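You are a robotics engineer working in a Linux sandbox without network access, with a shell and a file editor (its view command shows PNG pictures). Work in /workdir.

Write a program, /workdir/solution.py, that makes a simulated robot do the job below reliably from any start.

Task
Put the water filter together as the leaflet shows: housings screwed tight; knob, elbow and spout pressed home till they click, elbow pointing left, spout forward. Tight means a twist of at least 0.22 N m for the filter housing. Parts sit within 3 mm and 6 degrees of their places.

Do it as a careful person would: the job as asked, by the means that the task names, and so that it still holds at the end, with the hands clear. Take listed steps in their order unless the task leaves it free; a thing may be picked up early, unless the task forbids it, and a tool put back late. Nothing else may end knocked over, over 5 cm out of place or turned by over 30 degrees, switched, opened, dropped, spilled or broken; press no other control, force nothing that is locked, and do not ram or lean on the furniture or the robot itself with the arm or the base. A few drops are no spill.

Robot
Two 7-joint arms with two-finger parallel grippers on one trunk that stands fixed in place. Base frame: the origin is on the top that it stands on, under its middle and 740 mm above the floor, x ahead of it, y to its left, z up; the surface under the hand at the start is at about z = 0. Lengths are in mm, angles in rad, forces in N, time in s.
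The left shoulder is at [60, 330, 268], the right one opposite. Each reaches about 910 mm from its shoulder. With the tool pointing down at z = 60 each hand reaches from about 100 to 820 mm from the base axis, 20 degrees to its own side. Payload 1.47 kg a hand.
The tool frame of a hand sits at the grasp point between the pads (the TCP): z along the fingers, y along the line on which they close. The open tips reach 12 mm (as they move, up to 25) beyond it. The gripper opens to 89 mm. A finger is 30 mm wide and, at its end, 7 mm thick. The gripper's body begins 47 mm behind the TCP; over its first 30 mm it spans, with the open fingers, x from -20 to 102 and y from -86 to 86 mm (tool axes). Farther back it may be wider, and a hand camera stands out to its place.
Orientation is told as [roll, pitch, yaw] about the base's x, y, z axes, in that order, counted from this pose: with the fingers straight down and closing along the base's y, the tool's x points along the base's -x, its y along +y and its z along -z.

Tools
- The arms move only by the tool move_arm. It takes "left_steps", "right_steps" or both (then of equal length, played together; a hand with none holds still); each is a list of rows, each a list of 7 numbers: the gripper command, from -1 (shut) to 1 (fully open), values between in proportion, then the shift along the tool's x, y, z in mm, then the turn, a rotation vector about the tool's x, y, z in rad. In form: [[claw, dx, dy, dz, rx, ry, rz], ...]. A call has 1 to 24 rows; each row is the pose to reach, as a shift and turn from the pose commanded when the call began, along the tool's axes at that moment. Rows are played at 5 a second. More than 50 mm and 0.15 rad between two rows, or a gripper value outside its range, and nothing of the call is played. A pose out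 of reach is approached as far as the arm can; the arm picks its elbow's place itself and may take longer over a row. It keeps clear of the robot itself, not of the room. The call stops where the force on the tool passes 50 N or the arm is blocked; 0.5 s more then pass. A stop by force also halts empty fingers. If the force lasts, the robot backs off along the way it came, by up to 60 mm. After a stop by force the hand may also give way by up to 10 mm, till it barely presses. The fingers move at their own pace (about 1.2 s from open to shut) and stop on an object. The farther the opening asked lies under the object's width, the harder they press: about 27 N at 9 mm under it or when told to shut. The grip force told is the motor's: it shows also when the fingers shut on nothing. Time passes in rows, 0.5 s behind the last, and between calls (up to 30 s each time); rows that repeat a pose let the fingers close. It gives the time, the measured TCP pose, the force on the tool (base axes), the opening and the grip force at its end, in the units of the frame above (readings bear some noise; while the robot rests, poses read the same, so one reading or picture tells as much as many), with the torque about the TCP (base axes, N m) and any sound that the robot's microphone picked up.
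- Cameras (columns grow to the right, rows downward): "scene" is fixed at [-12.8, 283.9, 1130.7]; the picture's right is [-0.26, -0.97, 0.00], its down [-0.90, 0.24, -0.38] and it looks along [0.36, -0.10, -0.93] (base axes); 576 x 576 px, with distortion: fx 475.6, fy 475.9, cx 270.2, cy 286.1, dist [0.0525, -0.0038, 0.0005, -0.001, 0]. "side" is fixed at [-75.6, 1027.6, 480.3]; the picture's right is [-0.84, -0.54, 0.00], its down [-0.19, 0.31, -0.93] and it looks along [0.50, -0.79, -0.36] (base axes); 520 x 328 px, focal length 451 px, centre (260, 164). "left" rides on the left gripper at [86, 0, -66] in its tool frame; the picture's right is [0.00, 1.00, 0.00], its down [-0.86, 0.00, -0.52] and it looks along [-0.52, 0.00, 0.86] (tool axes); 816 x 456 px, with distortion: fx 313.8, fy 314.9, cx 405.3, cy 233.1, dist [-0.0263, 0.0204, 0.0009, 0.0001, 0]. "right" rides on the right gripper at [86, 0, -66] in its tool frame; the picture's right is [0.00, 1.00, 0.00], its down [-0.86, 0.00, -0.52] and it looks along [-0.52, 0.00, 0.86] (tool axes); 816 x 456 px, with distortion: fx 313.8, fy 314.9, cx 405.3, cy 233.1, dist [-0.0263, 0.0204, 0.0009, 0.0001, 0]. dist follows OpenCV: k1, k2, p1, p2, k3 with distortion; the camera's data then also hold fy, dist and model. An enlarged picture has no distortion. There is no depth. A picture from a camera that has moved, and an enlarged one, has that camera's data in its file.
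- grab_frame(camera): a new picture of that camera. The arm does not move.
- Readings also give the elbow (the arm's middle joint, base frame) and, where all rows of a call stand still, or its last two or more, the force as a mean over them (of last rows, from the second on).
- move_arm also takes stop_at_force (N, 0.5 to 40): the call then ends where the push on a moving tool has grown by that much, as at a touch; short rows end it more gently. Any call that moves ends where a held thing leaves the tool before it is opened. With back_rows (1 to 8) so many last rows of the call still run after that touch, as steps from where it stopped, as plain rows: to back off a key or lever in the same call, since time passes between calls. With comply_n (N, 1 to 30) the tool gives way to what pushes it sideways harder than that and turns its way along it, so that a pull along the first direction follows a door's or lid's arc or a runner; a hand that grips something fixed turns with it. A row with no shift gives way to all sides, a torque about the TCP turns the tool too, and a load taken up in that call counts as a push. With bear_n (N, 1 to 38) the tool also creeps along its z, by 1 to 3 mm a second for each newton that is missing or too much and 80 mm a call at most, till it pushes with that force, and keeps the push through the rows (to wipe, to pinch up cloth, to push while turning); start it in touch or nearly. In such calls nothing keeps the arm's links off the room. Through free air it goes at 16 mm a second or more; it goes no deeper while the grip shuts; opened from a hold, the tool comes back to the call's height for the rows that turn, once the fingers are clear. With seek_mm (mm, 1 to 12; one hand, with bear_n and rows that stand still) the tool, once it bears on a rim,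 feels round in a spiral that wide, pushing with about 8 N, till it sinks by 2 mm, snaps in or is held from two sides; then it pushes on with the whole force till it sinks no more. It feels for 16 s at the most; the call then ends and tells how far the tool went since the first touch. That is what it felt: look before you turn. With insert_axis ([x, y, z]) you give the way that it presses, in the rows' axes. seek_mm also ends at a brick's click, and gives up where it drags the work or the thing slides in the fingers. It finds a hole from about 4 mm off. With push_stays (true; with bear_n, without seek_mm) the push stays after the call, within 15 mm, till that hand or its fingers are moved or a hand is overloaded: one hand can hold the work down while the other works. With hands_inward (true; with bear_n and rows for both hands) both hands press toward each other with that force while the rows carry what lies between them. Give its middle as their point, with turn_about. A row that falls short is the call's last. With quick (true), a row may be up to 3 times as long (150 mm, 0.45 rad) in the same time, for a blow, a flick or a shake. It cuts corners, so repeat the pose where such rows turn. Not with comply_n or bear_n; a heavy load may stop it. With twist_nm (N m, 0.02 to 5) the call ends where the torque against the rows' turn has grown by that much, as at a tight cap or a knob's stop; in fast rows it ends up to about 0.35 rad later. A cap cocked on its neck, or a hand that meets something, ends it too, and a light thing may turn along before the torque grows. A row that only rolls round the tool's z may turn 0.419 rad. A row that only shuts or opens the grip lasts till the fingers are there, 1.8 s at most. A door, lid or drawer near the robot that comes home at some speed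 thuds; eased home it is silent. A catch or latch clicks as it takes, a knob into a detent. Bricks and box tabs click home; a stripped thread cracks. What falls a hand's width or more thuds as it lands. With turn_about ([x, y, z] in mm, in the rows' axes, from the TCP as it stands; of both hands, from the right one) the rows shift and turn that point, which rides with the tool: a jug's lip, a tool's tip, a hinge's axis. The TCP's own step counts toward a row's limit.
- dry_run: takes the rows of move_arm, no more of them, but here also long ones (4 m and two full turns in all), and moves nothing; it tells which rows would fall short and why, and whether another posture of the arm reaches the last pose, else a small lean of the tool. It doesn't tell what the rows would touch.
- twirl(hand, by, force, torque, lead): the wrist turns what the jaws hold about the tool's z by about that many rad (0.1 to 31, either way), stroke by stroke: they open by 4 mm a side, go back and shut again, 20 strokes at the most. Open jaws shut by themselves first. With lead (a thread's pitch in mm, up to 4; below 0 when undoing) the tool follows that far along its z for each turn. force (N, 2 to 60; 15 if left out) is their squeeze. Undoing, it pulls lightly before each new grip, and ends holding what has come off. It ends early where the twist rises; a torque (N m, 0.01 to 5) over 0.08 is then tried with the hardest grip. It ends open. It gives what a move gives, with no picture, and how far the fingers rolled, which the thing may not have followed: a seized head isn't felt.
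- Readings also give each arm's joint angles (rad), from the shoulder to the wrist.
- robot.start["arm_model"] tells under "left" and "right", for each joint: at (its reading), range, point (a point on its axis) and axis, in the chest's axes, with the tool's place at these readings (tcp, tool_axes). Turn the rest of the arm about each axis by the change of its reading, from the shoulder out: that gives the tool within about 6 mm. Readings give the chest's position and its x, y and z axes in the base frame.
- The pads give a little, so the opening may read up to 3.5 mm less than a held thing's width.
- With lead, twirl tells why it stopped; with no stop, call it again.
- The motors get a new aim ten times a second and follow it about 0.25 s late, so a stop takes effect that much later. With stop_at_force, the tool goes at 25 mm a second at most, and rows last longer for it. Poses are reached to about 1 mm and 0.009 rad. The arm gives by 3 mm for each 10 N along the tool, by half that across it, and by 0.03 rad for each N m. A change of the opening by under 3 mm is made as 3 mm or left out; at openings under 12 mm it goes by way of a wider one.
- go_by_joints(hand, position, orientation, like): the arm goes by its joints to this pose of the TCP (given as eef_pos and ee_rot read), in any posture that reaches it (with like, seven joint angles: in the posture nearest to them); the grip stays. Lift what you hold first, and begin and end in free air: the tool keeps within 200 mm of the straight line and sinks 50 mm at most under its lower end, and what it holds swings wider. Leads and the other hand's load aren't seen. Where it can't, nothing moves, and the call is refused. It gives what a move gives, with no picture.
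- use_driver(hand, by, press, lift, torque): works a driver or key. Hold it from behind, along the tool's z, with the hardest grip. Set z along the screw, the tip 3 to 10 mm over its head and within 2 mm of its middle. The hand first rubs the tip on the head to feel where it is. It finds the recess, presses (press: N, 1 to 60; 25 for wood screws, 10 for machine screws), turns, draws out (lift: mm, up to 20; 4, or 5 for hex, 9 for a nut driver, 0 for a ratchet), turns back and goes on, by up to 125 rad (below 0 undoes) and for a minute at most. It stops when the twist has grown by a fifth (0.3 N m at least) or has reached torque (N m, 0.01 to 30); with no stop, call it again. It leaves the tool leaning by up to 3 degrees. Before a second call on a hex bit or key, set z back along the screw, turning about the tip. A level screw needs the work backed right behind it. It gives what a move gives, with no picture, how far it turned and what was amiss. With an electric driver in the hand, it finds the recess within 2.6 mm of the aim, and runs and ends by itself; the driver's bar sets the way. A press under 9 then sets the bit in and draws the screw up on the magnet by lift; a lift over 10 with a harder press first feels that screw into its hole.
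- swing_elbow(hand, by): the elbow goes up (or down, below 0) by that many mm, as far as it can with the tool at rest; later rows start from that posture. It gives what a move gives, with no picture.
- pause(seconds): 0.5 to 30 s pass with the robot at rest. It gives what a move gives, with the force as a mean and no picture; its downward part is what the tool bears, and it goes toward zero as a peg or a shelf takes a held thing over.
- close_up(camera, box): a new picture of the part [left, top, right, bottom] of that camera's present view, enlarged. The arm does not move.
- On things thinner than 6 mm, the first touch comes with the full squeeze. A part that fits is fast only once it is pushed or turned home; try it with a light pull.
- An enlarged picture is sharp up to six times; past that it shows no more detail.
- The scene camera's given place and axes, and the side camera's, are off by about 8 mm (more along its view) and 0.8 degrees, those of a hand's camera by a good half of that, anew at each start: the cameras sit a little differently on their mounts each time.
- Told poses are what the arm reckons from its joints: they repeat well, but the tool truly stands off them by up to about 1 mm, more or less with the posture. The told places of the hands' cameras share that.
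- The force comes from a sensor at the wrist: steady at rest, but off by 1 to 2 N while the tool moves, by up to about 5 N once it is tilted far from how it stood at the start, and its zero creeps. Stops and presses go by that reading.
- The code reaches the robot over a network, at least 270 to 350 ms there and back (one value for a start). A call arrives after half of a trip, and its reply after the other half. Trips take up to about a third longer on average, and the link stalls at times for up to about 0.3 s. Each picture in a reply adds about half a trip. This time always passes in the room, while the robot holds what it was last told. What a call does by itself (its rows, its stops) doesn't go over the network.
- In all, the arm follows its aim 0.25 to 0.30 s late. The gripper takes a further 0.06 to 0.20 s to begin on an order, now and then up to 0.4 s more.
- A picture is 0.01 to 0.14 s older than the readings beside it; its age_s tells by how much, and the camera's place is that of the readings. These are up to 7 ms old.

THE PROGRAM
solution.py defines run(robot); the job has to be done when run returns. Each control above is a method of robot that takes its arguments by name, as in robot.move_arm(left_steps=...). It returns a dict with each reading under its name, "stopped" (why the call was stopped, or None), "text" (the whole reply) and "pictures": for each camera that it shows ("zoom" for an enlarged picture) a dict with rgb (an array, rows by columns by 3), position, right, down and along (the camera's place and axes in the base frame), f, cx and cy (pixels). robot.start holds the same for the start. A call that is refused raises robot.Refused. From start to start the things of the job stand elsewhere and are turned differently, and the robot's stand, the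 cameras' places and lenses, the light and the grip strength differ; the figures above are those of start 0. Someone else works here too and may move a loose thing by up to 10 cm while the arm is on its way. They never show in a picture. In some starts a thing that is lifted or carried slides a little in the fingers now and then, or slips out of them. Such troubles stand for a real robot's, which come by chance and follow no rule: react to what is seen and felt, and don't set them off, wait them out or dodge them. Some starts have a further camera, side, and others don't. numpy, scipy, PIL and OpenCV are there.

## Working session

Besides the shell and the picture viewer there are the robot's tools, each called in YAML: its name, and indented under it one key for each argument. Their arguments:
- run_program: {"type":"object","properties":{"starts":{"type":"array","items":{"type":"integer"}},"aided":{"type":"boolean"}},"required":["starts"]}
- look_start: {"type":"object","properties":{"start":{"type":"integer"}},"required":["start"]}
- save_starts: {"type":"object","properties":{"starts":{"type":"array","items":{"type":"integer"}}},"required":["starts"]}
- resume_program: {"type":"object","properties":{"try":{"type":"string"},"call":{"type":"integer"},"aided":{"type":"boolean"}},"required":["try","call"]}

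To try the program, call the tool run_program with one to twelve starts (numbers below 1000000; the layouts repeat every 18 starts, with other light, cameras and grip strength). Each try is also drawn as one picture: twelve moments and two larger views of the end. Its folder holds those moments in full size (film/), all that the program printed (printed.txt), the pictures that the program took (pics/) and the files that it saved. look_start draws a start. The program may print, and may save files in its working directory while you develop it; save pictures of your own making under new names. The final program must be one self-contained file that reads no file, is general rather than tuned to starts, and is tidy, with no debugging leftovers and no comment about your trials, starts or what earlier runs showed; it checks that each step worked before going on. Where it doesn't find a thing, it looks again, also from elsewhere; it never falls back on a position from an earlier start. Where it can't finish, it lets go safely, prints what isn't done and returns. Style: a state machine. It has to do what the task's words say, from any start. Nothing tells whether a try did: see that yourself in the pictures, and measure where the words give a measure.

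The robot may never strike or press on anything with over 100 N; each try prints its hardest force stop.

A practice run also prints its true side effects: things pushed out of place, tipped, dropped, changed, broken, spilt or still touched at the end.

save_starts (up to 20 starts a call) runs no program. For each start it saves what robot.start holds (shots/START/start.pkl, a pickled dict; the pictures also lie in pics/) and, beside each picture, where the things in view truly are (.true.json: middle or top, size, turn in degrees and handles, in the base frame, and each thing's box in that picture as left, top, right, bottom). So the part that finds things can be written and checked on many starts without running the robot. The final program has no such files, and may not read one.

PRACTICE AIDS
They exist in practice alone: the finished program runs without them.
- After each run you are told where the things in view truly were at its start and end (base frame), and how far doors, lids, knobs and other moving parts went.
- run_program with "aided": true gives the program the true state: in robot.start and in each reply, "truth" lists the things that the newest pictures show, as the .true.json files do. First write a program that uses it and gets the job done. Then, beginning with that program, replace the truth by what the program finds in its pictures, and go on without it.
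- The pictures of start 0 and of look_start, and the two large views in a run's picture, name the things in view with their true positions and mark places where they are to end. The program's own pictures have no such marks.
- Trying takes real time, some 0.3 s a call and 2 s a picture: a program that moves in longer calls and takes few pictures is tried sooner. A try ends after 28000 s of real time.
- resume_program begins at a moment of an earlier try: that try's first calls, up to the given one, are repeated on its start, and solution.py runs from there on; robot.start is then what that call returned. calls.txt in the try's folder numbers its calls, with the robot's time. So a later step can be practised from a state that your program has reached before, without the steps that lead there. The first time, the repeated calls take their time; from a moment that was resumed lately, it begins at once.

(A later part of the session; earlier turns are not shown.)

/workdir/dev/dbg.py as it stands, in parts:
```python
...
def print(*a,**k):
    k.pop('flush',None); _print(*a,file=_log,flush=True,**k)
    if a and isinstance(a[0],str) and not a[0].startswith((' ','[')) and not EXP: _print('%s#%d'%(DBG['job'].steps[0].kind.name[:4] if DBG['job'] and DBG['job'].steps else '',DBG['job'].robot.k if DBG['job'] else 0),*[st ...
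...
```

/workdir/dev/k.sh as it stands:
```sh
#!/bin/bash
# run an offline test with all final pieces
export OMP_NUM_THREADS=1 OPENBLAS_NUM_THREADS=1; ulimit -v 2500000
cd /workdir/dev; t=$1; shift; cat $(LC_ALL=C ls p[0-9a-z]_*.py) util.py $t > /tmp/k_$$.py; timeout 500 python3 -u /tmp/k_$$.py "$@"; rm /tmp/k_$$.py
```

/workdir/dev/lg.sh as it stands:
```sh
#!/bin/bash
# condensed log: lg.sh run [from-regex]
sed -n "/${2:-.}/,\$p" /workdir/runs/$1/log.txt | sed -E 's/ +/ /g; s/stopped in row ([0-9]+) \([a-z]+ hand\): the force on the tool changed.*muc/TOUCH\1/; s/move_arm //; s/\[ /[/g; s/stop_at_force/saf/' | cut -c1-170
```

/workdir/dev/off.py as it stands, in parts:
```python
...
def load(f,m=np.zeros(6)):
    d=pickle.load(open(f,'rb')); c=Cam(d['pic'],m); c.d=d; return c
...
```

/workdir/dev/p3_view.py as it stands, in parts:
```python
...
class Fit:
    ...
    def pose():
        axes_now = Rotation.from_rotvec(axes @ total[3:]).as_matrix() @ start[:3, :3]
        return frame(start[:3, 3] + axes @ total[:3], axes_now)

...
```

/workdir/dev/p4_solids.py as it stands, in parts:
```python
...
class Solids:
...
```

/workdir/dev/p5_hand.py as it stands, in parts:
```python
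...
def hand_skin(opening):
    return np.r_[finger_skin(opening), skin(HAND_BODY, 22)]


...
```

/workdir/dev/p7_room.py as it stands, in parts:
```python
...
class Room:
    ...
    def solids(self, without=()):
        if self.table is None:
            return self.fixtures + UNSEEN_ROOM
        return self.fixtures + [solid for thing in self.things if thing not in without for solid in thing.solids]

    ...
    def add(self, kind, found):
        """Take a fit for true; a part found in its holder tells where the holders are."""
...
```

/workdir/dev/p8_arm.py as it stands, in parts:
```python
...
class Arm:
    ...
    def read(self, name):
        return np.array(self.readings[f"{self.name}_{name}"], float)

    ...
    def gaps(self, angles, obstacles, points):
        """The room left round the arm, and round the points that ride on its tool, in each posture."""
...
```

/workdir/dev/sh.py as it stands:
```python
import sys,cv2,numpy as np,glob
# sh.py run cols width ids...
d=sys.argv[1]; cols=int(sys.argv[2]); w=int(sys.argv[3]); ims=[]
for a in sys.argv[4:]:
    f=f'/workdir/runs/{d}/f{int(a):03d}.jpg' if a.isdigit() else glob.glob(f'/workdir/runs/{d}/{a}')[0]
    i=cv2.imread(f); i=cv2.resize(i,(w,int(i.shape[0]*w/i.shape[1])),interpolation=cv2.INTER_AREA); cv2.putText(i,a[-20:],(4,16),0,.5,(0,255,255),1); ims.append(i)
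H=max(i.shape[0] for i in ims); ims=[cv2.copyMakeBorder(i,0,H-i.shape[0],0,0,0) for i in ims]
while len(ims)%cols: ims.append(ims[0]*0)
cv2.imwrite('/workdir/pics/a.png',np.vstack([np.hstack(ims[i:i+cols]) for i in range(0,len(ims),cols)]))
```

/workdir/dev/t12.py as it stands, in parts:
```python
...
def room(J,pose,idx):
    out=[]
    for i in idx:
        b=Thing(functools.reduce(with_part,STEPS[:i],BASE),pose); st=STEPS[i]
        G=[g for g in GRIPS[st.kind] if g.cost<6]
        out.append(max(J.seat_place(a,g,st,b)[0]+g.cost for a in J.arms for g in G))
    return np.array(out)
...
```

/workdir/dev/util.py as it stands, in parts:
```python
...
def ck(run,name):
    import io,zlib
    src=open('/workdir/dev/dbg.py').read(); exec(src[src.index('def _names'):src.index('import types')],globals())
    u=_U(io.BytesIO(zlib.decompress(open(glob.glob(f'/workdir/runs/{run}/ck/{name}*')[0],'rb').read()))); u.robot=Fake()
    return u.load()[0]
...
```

View /workdir/pics/a.png

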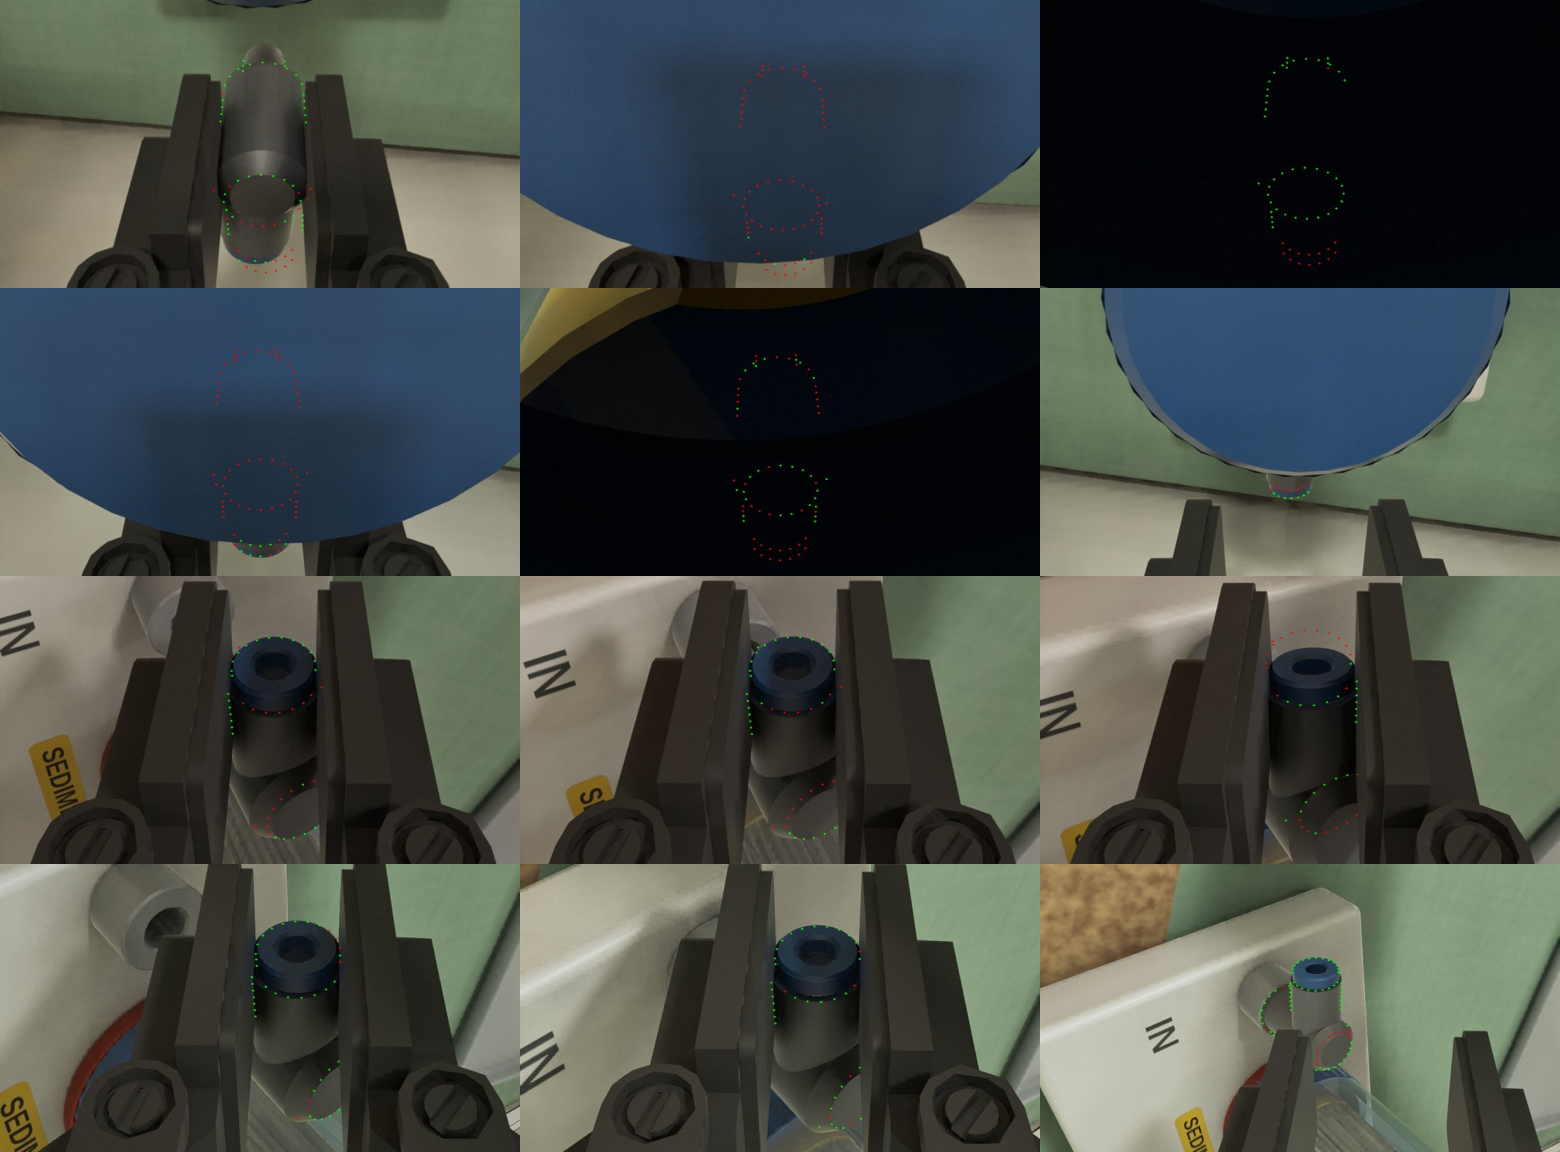

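```bash
cd /workdir/dev; grep "#691 \|#694 " ../runs/029_start181/log.txt | cut -c1-260; for r in 185 192; do echo == $r; ./lg.sh 029_start$r | awk '/APPROACH .* spout/{p=1} /RELEASE .* spout/{p=0} p' | grep -v "true" | head -40 | cut -c1-140; done; ./lg.sh 029_start186 | head -30
```

```text
     #691 move_arm {'bear_n': 9, 'seek_mm': 4} at [ 210.7 -350.2   80.4] op 16.0 F[-1.1  1.9  2.9] T[-0.26, -0.22, -0.17] stopped in row 2 (right hand): it sank and bears again, or is held fro ['snap'] tip [  0.6  -1.1 -14.8]
     #694 move_arm {'stop_at_force': 17} at [ 210.9 -350.1   80.3] op 16.0 F[-0.9  2.1  3.1] T[-0.23, -0.15, -0.24] stopped in row 6 (right hand): the force on the tool changed by as muc  tip [ -1.2  -1.1 -14. ]
== 185
[803 t1554 cpu106] APPROACH right spout
 fit 113 find_again m0.73 n106 moved [-1. 0.3 -0.5] [0.1 0.4 -0.2] -> [439.3 -651.5 85.4] [0. 2.1 -90.2]
 fit 114 find_again m0.79 n114 moved [-0.1 -0.5 -0.1] [-0. 0.2 0. ] -> [439.2 -652. 85.3] [-0.1 2.1 -90.2]
[812 t1567 cpu106] GRIP right spout
 #814 {'saf': 6} at [439.1 -626.5 136.2] op 23.5 F[2.6 -0.7 0.1] T[0.07, 0.39, 0.02] 
[817 t1577 cpu106] CARRY right spout
 to base [625.8 -283.6 47.1] [-0.2 -0. -114. ]
[818 t1580 cpu106] ALIGN right spout
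 fit 115 find_again m0.60 n251 moved [1. 1.6 0.1] [0. -0.1 0.1] -> [486.7 -234.8 0.1] [0. -0.1 -23.9]
 fit 116 measure_hold m0.63 n70 moved [-0.1 -0.1 -0. ] [1.5 -0.6 0.1] -> [625.8 -284.9 221.1] [0.1 1.5 -113.7]
[822 t1584 cpu107] TAP right spout
 #823 {'saf': 6} at [624.1 -285.8 198.3] op 10.1 F[2.6 -0.6 -0.5] T[0.07, 0.37, 0.0] tip [4.4 -1.1 18.2]
 #824 {'saf': 3} at [624.7 -286.1 168.4] op 10.1 F[4.7 -0.7 0.1] T[0.05, 0.23, -0.01] tip [4.7 -0.6 -11.7]
tap: the spout does not meet the rim
[824 t1593 cpu107] RECOVER right spout
[825 t1595 cpu107] CARRY right spout
 to base [626.7 -281.6 48.3] [0.1 0. -113.9]
[826 t1596 cpu107] ALIGN right spout
 fit 117 find_again m0.62 n266 moved [0.1 0.2 0. ] [0.1 -0.1 -0. ] -> [486.8 -234.6 0. ] [0.1 -0.1 -24. ]
 fit 118 measure_hold m0.54 n60 moved [-0.1 0.1 -0. ] [1.3 -0.8 0.3] -> [626.4 -281.3 222.3] [0.3 1.4 -113.9]
[830 t1600 cpu107] TAP right spout
 #831 {'saf': 6} at [624.9 -287.5 198.1] op 10.1 F[2.6 -0.6 -0.3] T[0.06, 0.37, -0.02] tip [6.5 0.5 18. ]
 #832 {'saf': 3} at [624.5 -287. 180.8] op 10.1 F[2.8 -0.5 0.7] T[0.03, 0.37, -0.01] stopped in row 15 (right hand): the force on the tool c
 fit 119 measure_hold m0.60 n66 moved [-0.1 0.2 -0. ] [0.9 -0.4 0.1] -> [650.4 -292.9 172.2] [-0.2 1.2 -113.7]
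 fit 120 sight_socket m0.52 n32 moved [0.7 -0.3 -0. ] [-0. 0. 0.] -> [627.6 -281.8 0.2] [0.1 -0.1 -24. ]
 fit 121 sight_socket m0.49 n38 moved [0.1 -0.1 -0. ] [0. 0. 0.] -> [651.1 -290.9 67.4] [-0.1 1.2 -113.7]
 #840 {'saf': 3} at [627.4 -280.6 172.1] op 10.1 F[2.5 -0.3 -0.3] T[0.02, 0.36, -0.02] tip [-0.4 -0.3 -8.7]
[840 t1617 cpu107] PRESS right spout
 #841 {'saf': 7} at [627.4 -280.9 169.7] op 10.1 F[2.2 -0.6 -0.2] T[0.05, 0.32, -0.02] tip [0.2 -0.2 -11.1]
 fit 122 measure_hold m0.58 n64 moved [-0.1 0. -0. ] [1.2 -0.3 2. ] -> [626.8 -281.7 156.1] [0. 1.3 -112. ]
 #845 {'saf': 17} at [628.8 -280.6 167.8] op 10.1 F[-0.6 -0.8 13.5] T[-0.02, 0.74, -0.02] tip [-3.2 0.5 -13. ]
 #847 {'saf': 24} at [627.5 -282. 166.1] op 10.1 F[-11.6 -3.3 23.3] T[0.12, 0.77, -0.02] ['snap'] tip [-2. -0.1 -14.7]
== 192
[761 t1401 cpu125] APPROACH right spout
 fit 112 find_again m0.57 n47 moved [1.1 1.9 -0.2] [-0.1 -0.8 0.7] -> [439.2 -380.8 87.4] [-0.6 -0.1 -99.9]
 fit 113 find_again m0.56 n61 moved [0.9 0.3 -0.4] [1.1 -0.8 1. ] -> [440.1 -380.5 87. ] [0.1 1.1 -98.9]
[768 t1413 cpu125] GRIP right spout
 #770 {'saf': 6} at [444.7 -355.9 136.9] op 23.5 F[-0.1 1. 0.4] T[-0.14, -0.04, 0.02] 
[773 t1424 cpu125] CARRY right spout
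 to base [601.9 90.9 47.7] [-0.2 -0. -63. ]
[774 t1427 cpu125] ALIGN right spout
 fit 114 find_again m0.58 n251 moved [0.6 0.2 0.1] [0.2 -0.1 0.1] -> [477.8 11.8 0.1] [0.1 -0.2 27.1]
 fit 115 measure_hold m0.60 n66 moved [0.8 -0.4 0. ] [-1.1 -0.6 -0.6] -> [603. 90.6 221.4] [-0. -1.3 -63.8]
[778 t1430 cpu126] TAP right spout
 #779 {'saf': 6} at [605.8 82.2 198.7] op 10.0 F[-0.5 0.8 0. ] T[-0.12, -0.09, 0.03] tip [6.2 0.8 18.8]
 #780 {'saf': 3} at [605.3 82.6 168.2] op 10.0 F[-0.8 1.4 -0.2] T[-0.05, -0.11, 0.02] tip [5.6 0.1 -11.7]
tap: the spout does not meet the rim
[780 t1438 cpu126] RECOVER right spout
[781 t1440 cpu126] CARRY right spout
 to base [602.2 91.1 48.6] [0.2 0.1 -62.9]
[782 t1441 cpu126] ALIGN right spout
 fit 116 find_again m0.57 n249 moved [0.2 0. 0. ] [0.2 -0.1 -0. ] -> [478. 11.8 0. ] [0.1 -0.2 27.1]
 fit 117 measure_hold m0.61 n68 moved [-0.2 0.3 -0. ] [2.2 1.6 -1. ] -> [602.2 91. 222.2] [-0.1 2.9 -63.8]
[786 t1444 cpu126] TAP right spout
 #787 {'saf': 6} at [605.1 82.4 198.5] op 10.0 F[-0.4 0.9 0.2] T[-0.13, -0.07, 0.03] tip [7. -0.4 18.4]
 #788 {'saf': 3} at [605.2 82.6 178.2] op 10.0 F[-0.4 0.6 0.6] T[-0.08, -0.06, 0.03] stopped in row 17 (right hand): the force on the tool c
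 fit 118 measure_hold m0.60 n66 moved [-0.1 0. 0. ] [-0.2 0.2 -0. ] -> [624.5 102.8 172.5] [-0.3 0. -63. ]
 fit 119 sight_socket m0.56 n34 moved [0.3 -0.1 -0. ] [-0. 0. 0.] -> [602.7 91.1 0.6] [0.1 -0.2 27.1]
 fit 120 sight_socket m0.53 n44 moved [0.6 -0.1 0. ] [0. -0. -0.] -> [624.3 102.3 67.2] [-0.4 0. -63. ]
 #796 {'saf': 3} at [602.5 88.3 170.1] op 10.0 F[-0.6 1.3 -0.3] T[-0.19, -0.1, 0.03] tip [-0.4 0.2 -8.1]
[796 t1462 cpu126] PRESS right spout
 #797 {'saf': 7} at [602.5 88.3 167.6] op 10.0 F[-0.6 1. -0.2] T[-0.14, -0.09, 0.03] tip [-0.6 0.2 -10.6]
 fit 121 measure_hold m0.60 n67 moved [-0.6 0.1 -0. ] [0.6 0.5 -1.2] -> [601.8 90.9 157. ] [0. 1. -64.2]
 #800 {'saf': 17} at [603.6 88.4 165.3] op 10.0 F[-2.7 -1. 9.9] T[-0.37, 0.27, 0.05] tip [-1.7 0. -12.9]
 #802 {'saf': 24} at [603. 89. 164.1] op 10.0 F[-3.7 -0.2 17.8] T[-0.53, 0.43, 0.07] ['snap'] tip [-2.8 0.1 -14.1]
[0 t0 cpu0] CALIBRATE left knob
calibrate: the left arm has no clear way
[5 t10 cpu1] RECOVER left knob
[5 t10 cpu2] SURVEY left knob
 REFUSED go_by_joints [95. 321. 600.] it found no way there; nothing moved
 survey 1 12 views
 found wall [741. 0. 0.] [0. 0. 0.] True 
 found base [552.9 -277.8 1.4] [0. 0. -172.6] True T [553. -279. 31.] y-173.0 t0 d[-0.1 1.2 1.4]
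 found tray [357.3 -548.9 1.3] [-0. 0. 177.4] True T [356. -548. 10.] y-93.0 t0 d[1.3 -0.9 -2.7]
 found tray [351. 49.9 -0.2] [0. 0. 176.8] True T [351. 48. 6.] y-93.0 t0 d[-0. 1.9 -0.2]
 found seal [253.2 110.1 12.6] [-0.2 0.2 -0. ] False T [255. 109. 15.] y-3.0 t0 d[-1.8 1.1 0.1]
 found seal [353.2 104. 13.3] [-0.1 0.3 0. ] False T [355. 103. 15.] y-3.0 t0 d[-1.8 1. 0.8]
 found housing [129.8 -502.1 28.2] [179.7 90. 68.9] False T [112. -550. 28.] y-110.0 t90 d[-0.8 -1.2 0.2]
 found housing [359.6 -493.5 5.7] [-0.2 -0.5 0. ] True T [359. -493. 57.] y-3.0 t0 d[0.1 -0.4 1.2]
 found housing [459.7 -497.7 5.8] [0. -0.5 -0. ] True T [459. -498. 57.] y-3.0 t0 d[0.2 0.3 1.3]
 found sediment cartridge [446.9 -12.1 5.5] [-0.3 0.2 0. ] False T [448. -13. 47.] y-3.0 t0 d[-1. 1.1 1.5]
 found mineral cartridge [347.6 -5.4 3.4] [0.2 -0.1 0. ] False T [348. -7. 47.] y-3.0 t0 d[-0.5 1.4 -0.6]
 found knob [295.1 -555.5 4. ] [0.1 0. 0. ] False T [295. -555. 13.] y47.0 t0 d[0.1 -0.5 0. ]
 found carbon cartridge [219.2 20.5 4.1] [0.3 0.1 0. ] False T [221. 19. 47.] y93.0 t0 d[-1.7 1.3 0.1]
 found spout [455.5 -593.3 22.3] [0.6 1.7 -92.7] True T [452. -624. 88.] y-3.0 t2 d[1.3 0.6 1.2]
 found holder [355.4 -590.9 21.3] [0. 0. -92.6] True 
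 found holder [455.2 -597.4 21.3] [0. 0. -92.6] True 
 found elbow [354.8 -588. 21.3] [0.3 -0.4 -92.8] True T [354. -597. 28.] y87.0 t0 d[0.3 0.3 1.3]
[50 t84 cpu65] MAKE_ROOM left knob
 chose right base [552.9 -277.8 1.4] [0. 0. -172.6] grip cost 0.0 rise 39.0
[50 t84 cpu90] APPROACH right knob
 fit 1 find_again m0.86 n430 moved [-0.3 -0.6 1.3] [0. 0.1 0.1] -> [552.6 -278.4 2.7] [-0.1 -0.1 -172.5]
 fit 2 find_again m0.80 n387 moved [0.2 0.1 0.1] [0.3 0. 0. ] -> [552.7 -278.3 2.8] [-0.4 -0.1 -172.5]
[58 t126 cpu91] GRIP right knob
 #60 {'saf': 6} at [555. -292.9 60.7] op 58.7 F[0.2 -0.1 -0.1] T[0.01, 0.03, 0.0] 
```

```bash
cd /workdir/dev; ./lg.sh 029_start186 | awk '/^\[1[2-9][0-9] /{p=1} p' | head -30 | cut -c1-150; head -8 ../runs/029_start186/calls.txt; cat > t38.py <<'E'
for run,name in (('029_start186','0_CAL'),('029_start186','5_REC'),('029_start186','217_REC')):
    J=ck(run,name)
    for a in J.arms: print(name,a.name,a.pose[:3,3],a.read('joint angles'),a.read('elbow'),a.linkage.shoulder)
    a,b=J.arms; O=Solids(J.room.solids()+b.solids()); q=a.read('joint angles')
    for i,s in enumerate(J.room.solids()+b.solids()):
        g=a.gaps(np.array([q,a.parked]),Solids([s]),hand_skin(89))
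        if g.min()<25: print('  solid',i,s.pose[:3,3],s.half,g)
E
./k.sh t38.py; python3 sh.py 2>/dev/null; ls ../runs/029_start186/film | head -3
```

```text
[143 t282 cpu101] RECOVER left seal
[144 t285 cpu101] SURVEY left seal
 survey 2 3 views
 found leaflet [541.9 142.4 0. ] [-0. -0. -1.6] True T [638. 137. 133.] y-92.0 t0 d[-2.7 2.7 -12.2]
 found seal [260.3 115. 17.3] [-2.6 1.4 -0. ] False T [255. 109. 15.] y-3.0 t0 d[5.4 6.1 4.8]
 found seal [453.1 89.6 22.3] [2.8 1.1 0. ] False T [454. 97. 15.] y-3.0 t0 d[-0.8 -7.5 9.8]
 found sediment cartridge [438.3 -9.7 14.9] [0.1 1.4 -0. ] True T [448. -13. 47.] y-3.0 t0 d[-8.6 3.2 10.9]
 found mineral cartridge [342.7 -1.6 7.3] [-0.2 -0.3 -0. ] True T [348. -7. 47.] y-3.0 t0 d[-5.6 5.6 3.3]
 found carbon cartridge [213.6 25. 8. ] [-0.1 -0.5 -0. ] True T [221. 19. 47.] y93.0 t0 d[-7.8 6.1 4. ]
 REFUSED go_by_joints [95. 321. 602.] it found no way there; nothing moved
 survey 3 15 views
 found base [517.6 -277.3 2.3] [-0.1 -0. -173.3] True T [518. -278. 31.] y-174.0 t0 d[-0.4 0.6 2.3]
 found housing [129.9 -502.5 28.2] [0.1 89.6 -110.6] False T [112. -550. 28.] y-110.0 t90 d[-0.7 -1.6 0.6]
 found housing [359.8 -493.9 5.6] [-0.4 -0.6 -0. ] True T [359. -493. 57.] y-3.0 t0 d[0.2 -0.5 1.1]
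 found housing [459.9 -497.7 6.1] [-0.1 -0.7 -0. ] True T [459. -498. 57.] y-3.0 t0 d[0.2 0.3 1.6]
 found spout [455.5 -593.4 22.3] [0.4 1.8 -92.7] True T [452. -624. 88.] y-3.0 t2 d[1.6 0.3 1.2]
 found elbow [354.3 -587.9 21.2] [0.4 -0.3 -91.3] True T [354. -597. 28.] y87.0 t0 d[0. 0.4 1.2]
survey: the left arm has no clear way
[217 t447 cpu166] RECOVER left seal
[217 t447 cpu166] SURVEY left seal
 survey 4 3 views
 found seal [259.3 114.8 23. ] [-0.1 4.4 -0. ] False T [255. 109. 15.] y-3.0 t0 d[4.5 5.8 10.5]
 found seal [448.5 101.2 20.5] [-1. -0.3 0. ] False T [454. 97. 15.] y-3.0 t0 d[-5.5 4.2 8. ]
 found sediment cartridge [440.9 -8.3 10.7] [0.3 0.5 -0. ] False T [448. -13. 47.] y-3.0 t0 d[-6.7 4.5 6.7]
 found mineral cartridge [341.9 -1.4 6.7] [-0.3 -0.1 0. ] False T [348. -7. 47.] y-3.0 t0 d[-6.1 5.8 2.7]
 found carbon cartridge [227.7 21.9 5.9] [-0.3 -0.6 0. ] False T [221. 19. 47.] y93.0 t0 d[6.2 3.1 1.9]
 REFUSED go_by_joints [94. 321. 601.] it found no way there; nothing moved
 survey 5 15 views
 found base [517.5 -277.2 2.4] [-0.1 0. -173.2] True T [518. -278. 31.] y-174.0 t0 d[-0.5 0.8 2.4]
 found housing [129.8 -502.2 28.6] [0.1 89.3 -110. ] False T [112. -550. 28.] y-110.0 t90 d[-0.2 -1.5 1.2]
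1 3.8 s go_by_joints
2 5.5 s move_arm
3 7.2 s move_arm
4 9.0 s move_arm
5 10.5 s move_arm
6 12.1 s go_by_joints
7 15.0 s go_by_joints
8 17.8 s go_by_joints
0_CAL left [455.3 -82.1 266.6] [ 0.72  0.33  0.11  1.51 -0.04  1.31 -2.31] [165.1 231.1 528. ] [ 60.  330.1 268.1]
0_CAL right [ 366.5 -525.4  332.3] [-1.04 -0.43  0.38  2.12  0.16  1.42  2.42] [  38.1 -253.   555. ] [  60.  -329.9  268.1]
  solid 6 [230.6 720.7 542.1] [60. 60. 60.] [ 40.  -17.9]
  solid 9 [690.   0. 135.] [ 210. 2000.  135.] [ 9.01 40.  ]
5_REC left [455.4 -82.3 427. ] [ 0.74  0.53  0.13  0.73 -0.07  1.88 -2.31] [197.9 195.1 494.9] [ 60.  330.1 268.1]
5_REC right [ 106.2 -707.1  399.6] [-1.38 -0.3  -0.05  1.86 -0.02  1.58  0.02] [  49.9 -293.1  563.1] [  60.  -329.9  268.1]
  solid 6 [230.6 720.7 542.1] [60. 60. 60.] [ 40.  -17.9]
217_REC left [358.7  57.  459.5] [ 0.79 -0.56  0.04  2.06 -0.19  1.18  0.46] [-18.8 406.1 545. ] [ 60.  330.1 268.1]
217_REC right [ 107.2 -706.7  400.2] [-1.39 -0.3  -0.04  1.86 -0.01  1.59  0.02] [  51.  -293.2  563.1] [  60.  -329.9  268.1]
  solid 6 [230.6 720.7 542.1] [60. 60. 60.] [ 40.  -17.9]
00_0s.png
01_48s.png
02_123s.png
```

```bash
cd /workdir; python3 - <<'E'
import glob,json,numpy as np
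seen=set()
for f in sorted(glob.glob('runs/*/pics/000_side.json')+glob.glob('shots/*/pics/000_side.json')):
    d=json.load(open(f)); p=tuple(np.round(d['position'],-1))
    if p in seen: continue
    seen.add(p); print(f.split('/')[1],np.round(d['position']).astype(int),end=' | ')
E
ls runs/029_start186/pics | head; cd dev; cat sh.py
```

```text
002_start0 [ -76 1028  480] | 004_start9 [  5 984 379] | 015_start1 [-237 -240 1423] | 015_start6 [183 757 385] | 016_start10 [  214 -1205   377] | 016_start11 [  432 -1200   448] | 016_start13 [-158 -932  529] | 016_start15 [  -34 -1090   370] | 016_start16 [ 233 1060  450] | 016_start17 [  46 1001  352] | 016_start2 [223 782 447] | 016_start3 [211 927 425] | 016_start5 [  232 -1531   641] | 016_start7 [ 172 1018  358] | 016_start8 [146 864 564] | 024_start19 [  339 -1527   583] | 024_start20 [ -117 -1458   405] | 024_start21 [-26 861 352] | 024_start22 [166 939 471] | 024_start24 [-112 -744  836] | 024_start25 [  -7 1323  443] | 024_start28 [105 750 468] | 024_start29 [142 761 387] | 024_start30 [ 246 1052  494] | 024_start31 [  386 -1108   523] | 024_start32 [ 32 944 562] | 024_start33 [  504 -1494   571] | 027_start103 [362 729 557] | 027_start108 [-303 1327  446] | 027_start134 [ -89 1212  416] | 027_start159 [   20 -1103   387] | 027_start178 [-274 1264  436] | 027_start37 [  367 -1206   418] | 027_start40 [ 44 869 577] | 027_start56 [231 835 339] | 027_start61 [-120 1280  450] | 027_start77 [  244 -1173   584] | 027_start83 [  209 -1198   484] | 027_start99 [ 240 1044  410] | 029_start180 [-161 1357  576] | 029_start181 [  492 -1529   514] | 029_start184 [229 952 460] | 029_start185 [  516 -1158   601] | 029_start186 [231 721 542] | 029_start188 [ 76 861 518] | 029_start189 [ 23 965 477] | 029_start190 [  338 -1149   562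] | 029_start192 [ 194 1009  585] | 029_start194 [-58 903 553] | 029_start196 [-117 1284  628] | 029_start197 [  55 1007  339] | 12 [  38 1018  436] | 14 [ 172 1009  514] | 4 [ 76 924 453] | 000_left.json
000_left.png
000_right.json
000_right.png
000_scene.json
000_scene.png
000_side.json
000_side.png
013_left.json
013_left.png
import sys,cv2,numpy as np,glob
# sh.py run cols width ids...
d=sys.argv[1]; cols=int(sys.argv[2]); w=int(sys.argv[3]); ims=[]
for a in sys.argv[4:]:
    f=f'/workdir/runs/{d}/f{int(a):03d}.jpg' if a.isdigit() else glob.glob(f'/workdir/runs/{d}/{a}')[0]
    i=cv2.imread(f); i=cv2.resize(i,(w,int(i.shape[0]*w/i.shape[1])),interpolation=cv2.INTER_AREA); cv2.putText(i,a[-20:],(4,16),0,.5,(0,255,255),1); ims.append(i)
H=max(i.shape[0] for i in ims); ims=[cv2.copyMakeBorder(i,0,H-i.shape[0],0,0,0) for i in ims]
while len(ims)%cols: ims.append(ims[0]*0)
cv2.imwrite('/workdir/pics/a.png',np.vstack([np.hstack(ims[i:i+cols]) for i in range(0,len(ims),cols)]))
```

View /workdir/runs/029_start186/film.png

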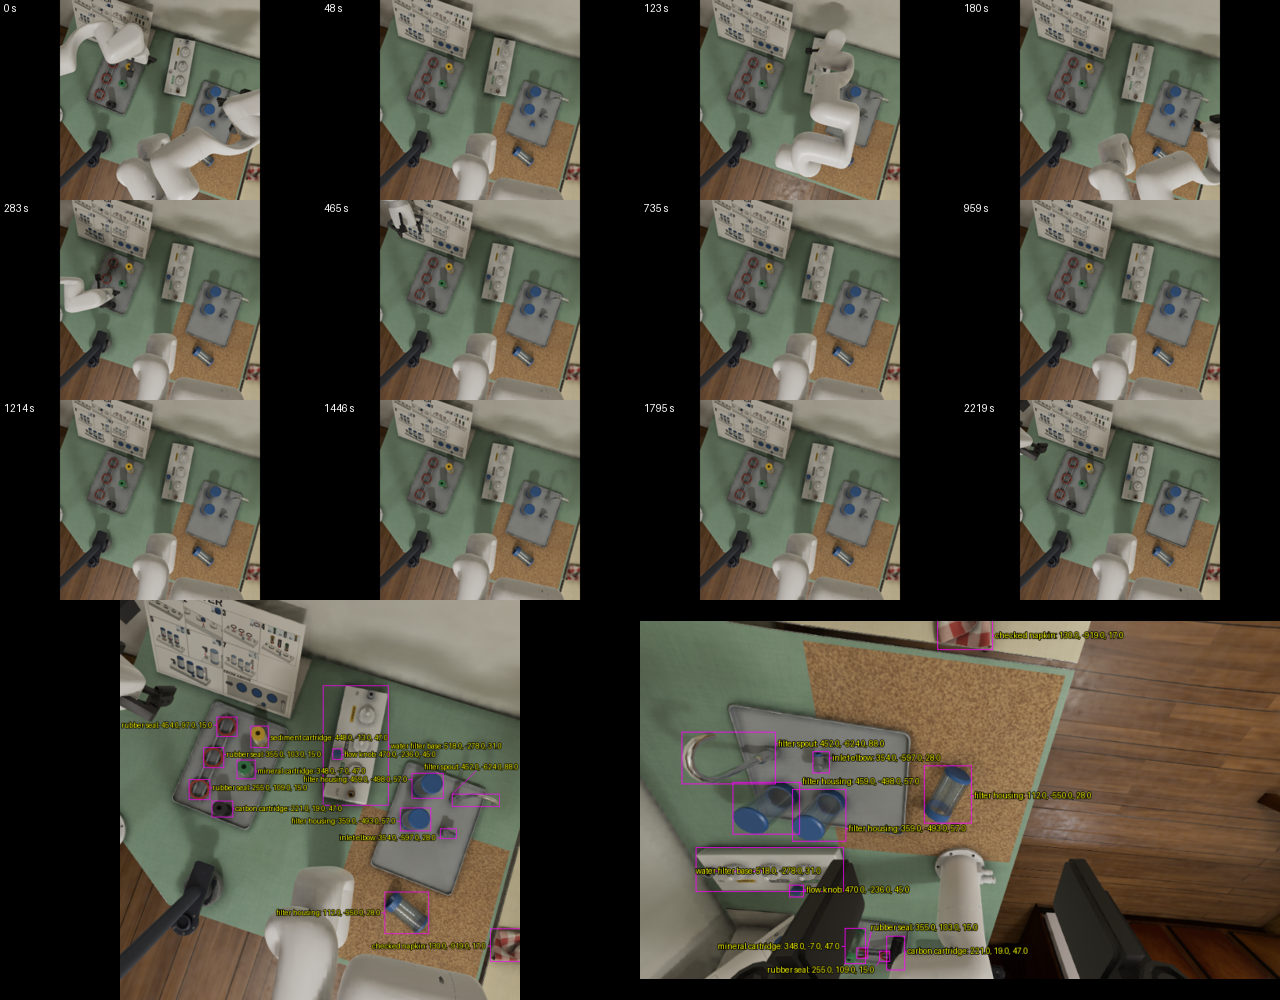

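```bash
cd /workdir/dev; ./lg.sh 029_start196 | awk '/^\[4[0-9][0-9] /{p=1} /^\[5[3-9][0-9] /{p=0} p' | grep -v "found [^h]" | cut -c1-140 | tail -52; echo; ./lg.sh 029_start184 | awk '/^\[[6-9][0-9] /{p=1} /^\[1[2-9][0-9] /{p=0} p' | grep -v "found [^k]" | cut -c1-170
```

```text
[461 t836 cpu79] RELEASE right housing
[464 t840 cpu79] VERIFY right housing
 fit 75 find_again m0.54 n284 moved [-0.4 1.3 1. ] [0.1 -0.2 0.7] -> [477.2 -40.5 1. ] [-0.1 0.2 -172.8]
 fit 76 find_again m0.41 n66 moved [-0.2 0.7 -1.2] [1.9 -3.3 -0. ] -> [562.7 -43.3 89.1] [1.6 3.8 -127.8]
 fit 77 find_again m0.43 n67 moved [-1.2 -1.1 -1.8] [-1.2 1.5 -0. ] -> [561.5 -44.4 87.3] [178.9 -1.9 52.2]
 true [560. -45. 89.] y74.0 t0 d[2.7 1.7 0.1]
verify: the housing is not home
[468 t844 cpu79] RECOVER right housing
[469 t846 cpu79] SURVEY right housing
 survey 2 2 views
 found housing [341.6 -224.5 3.9] [0.1 -0.4 -0. ] True T [340. -225. 57.] y0.0 t0 d[1.3 0.4 -0.6]
 found housing [560.8 -43.4 39.7] [-0.3 0.1 -172.8] False T [560. -45. 89.] y74.0 t0 d[0.8 1.3 3.2]
 found housing [285.7 -203.7 32.5] [-179.7 89.8 81.2] False T [276. -257. 32.] y-10.0 t90 d[1.3 1.5 0.3]
[475 t856 cpu91] MAKE_ROOM right housing
[475 t856 cpu91] INSPECT right housing
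 closely 78 housing True [560.8 -43.4 39.7] [-0.3 0.1 -172.8] -> [560.9 -44.1 37.4] [0.2 -0.1 -0. ] true [560. -45. 89.] y74.0 t0 d[0.8 0.8 
 closely 79 housing True [285.7 -203.7 32.5] [-179.7 89.8 81.2] -> [285.8 -205.2 30.9] [179.4 90. 79.1] true [276. -257. 32.] y-10.0 t90 d[0
[497 t917 cpu96] CHOOSE right housing
[497 t917 cpu96] INSPECT right housing
[497 t917 cpu96] CHOOSE right housing
 chose right housing [341.6 -224.5 3.9] [-0. 0.4 -165. ] grip cost 0.0 rise 42.0
[497 t917 cpu100] APPROACH right housing
 fit 80 find_again m0.56 n84 moved [-0.7 -0.4 -0.5] [-0.4 -0. -0. ] -> [340.6 -225. 55.9] [0.3 0.3 -165. ]
 fit 81 find_again m0.45 n70 moved [0.2 0.1 -2.2] [0.2 -0.4 0. ] -> [340.7 -224.9 53.7] [179.7 -0.7 15. ]
 true [340. -225. 57.] y0.0 t0 d[0.6 0. -1.1]
 fit 82 find_again m0.03 n9 moved [-0.8 -3.6 0.3] [0.2 -0.1 0. ] -> [339.8 -228.6 56.2] [0.2 0.5 -165. ]
 true [340. -225. 57.] y0.0 t0 d[0.6 0. -1.1]
approach: the housing is not where it was
[504 t932 cpu100] RECOVER right housing
[505 t934 cpu100] SURVEY right housing
 survey 3 3 views
 found housing [284.4 -205.4 32.5] [0.5 89.7 -98.9] False T [276. -257. 32.] y-10.0 t90 d[-0.2 -0.2 0.7]
 found housing [405. -255.4 5.4] [-0.2 -0.2 -0. ] True T [405. -255. 57.] y4.0 t0 d[-0.2 -0.2 0.9]
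[515 t955 cpu104] MAKE_ROOM right housing
[515 t955 cpu104] INSPECT right housing
 closely 83 housing True [284.4 -205.4 32.5] [0.5 89.7 -98.9] -> [285.2 -204.6 32.8] [179.6 89.2 79.4] true [276. -257. 32.] y-10.0 t90 d[-0
[528 t986 cpu106] CHOOSE right housing
 chose right housing [405. -255.4 5.4] [-0.2 0.2 90. ] grip cost 3.0 rise 64.0
[528 t986 cpu110] APPROACH right housing
 fit 84 find_again m0.50 n44 moved [0.6 -0.3 -1.8] [-0.2 0.1 -0. ] -> [405.5 -255.5 56.1] [-0.1 0.5 90. ]
 true [405. -255. 57.] y4.0 t0 d[0.5 -0.5 -0.9]
 fit 85 find_again m0.51 n44 moved [0.1 0.3 -0.2] [-0.3 0. -0. ] -> [405.6 -255.2 55.8] [-0. 0.7 90. ]
 true [405. -255. 57.] y4.0 t0 d[0.6 -0.2 -1.2]

[74 t114 cpu39] MAKE_ROOM left knob
[74 t114 cpu41] INSPECT left knob
 closely 3 knob True [211.9 -434. 3.5] [-0. -0. 0.] -> [212.7 -432.4 5.8] [-0.1 -0.2 -0. ] true [213. -432. 13.] y-166.0 t0 d[-0.3 -0.4 1.8]
[85 t167 cpu44] CHOOSE right knob
choose: there is no room to take the knob
[85 t167 cpu48] RECOVER right knob
[86 t174 cpu48] SURVEY right knob
 survey 2 3 views
 found knob [212.6 -432.2 6.9] [-0.2 -0.3 0. ] False T [213. -432. 13.] y-166.0 t0 d[-0.4 -0.2 2.9]
[99 t201 cpu54] MAKE_ROOM right knob
[99 t201 cpu56] INSPECT right knob
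 closely 4 knob True [212.6 -432.2 6.9] [-0.2 -0.3 0. ] -> [212.7 -432.2 5.8] [0.7 -0.3 0. ] true [213. -432. 13.] y-166.0 t0 d[-0.4 -0.3 1.8]
[112 t238 cpu59] CHOOSE right knob
 chose right knob [212.7 -432.2 5.8] [-0.3 -0.7 90. ] grip cost 11.8 rise 25.0
[112 t238 cpu60] APPROACH right knob
 fit 5 find_again m0.76 n72 moved [0.2 0.7 -1.3] [-0. 0.1 0. ] -> [212.8 -431.5 13.4] [-0.2 -0.6 90. ]
 true [213. -432. 13.] y-166.0 t0 d[-0.2 0.5 0.4]
 fit 6 find_again m0.60 n56 moved [-0.4 0.7 -0.2] [-0.4 0.1 -0. ] -> [212.4 -430.9 13.2] [-0.1 -0.2 90. ]
 true [213. -432. 13.] y-166.0 t0 d[-0.6 1.1 0.2]
```

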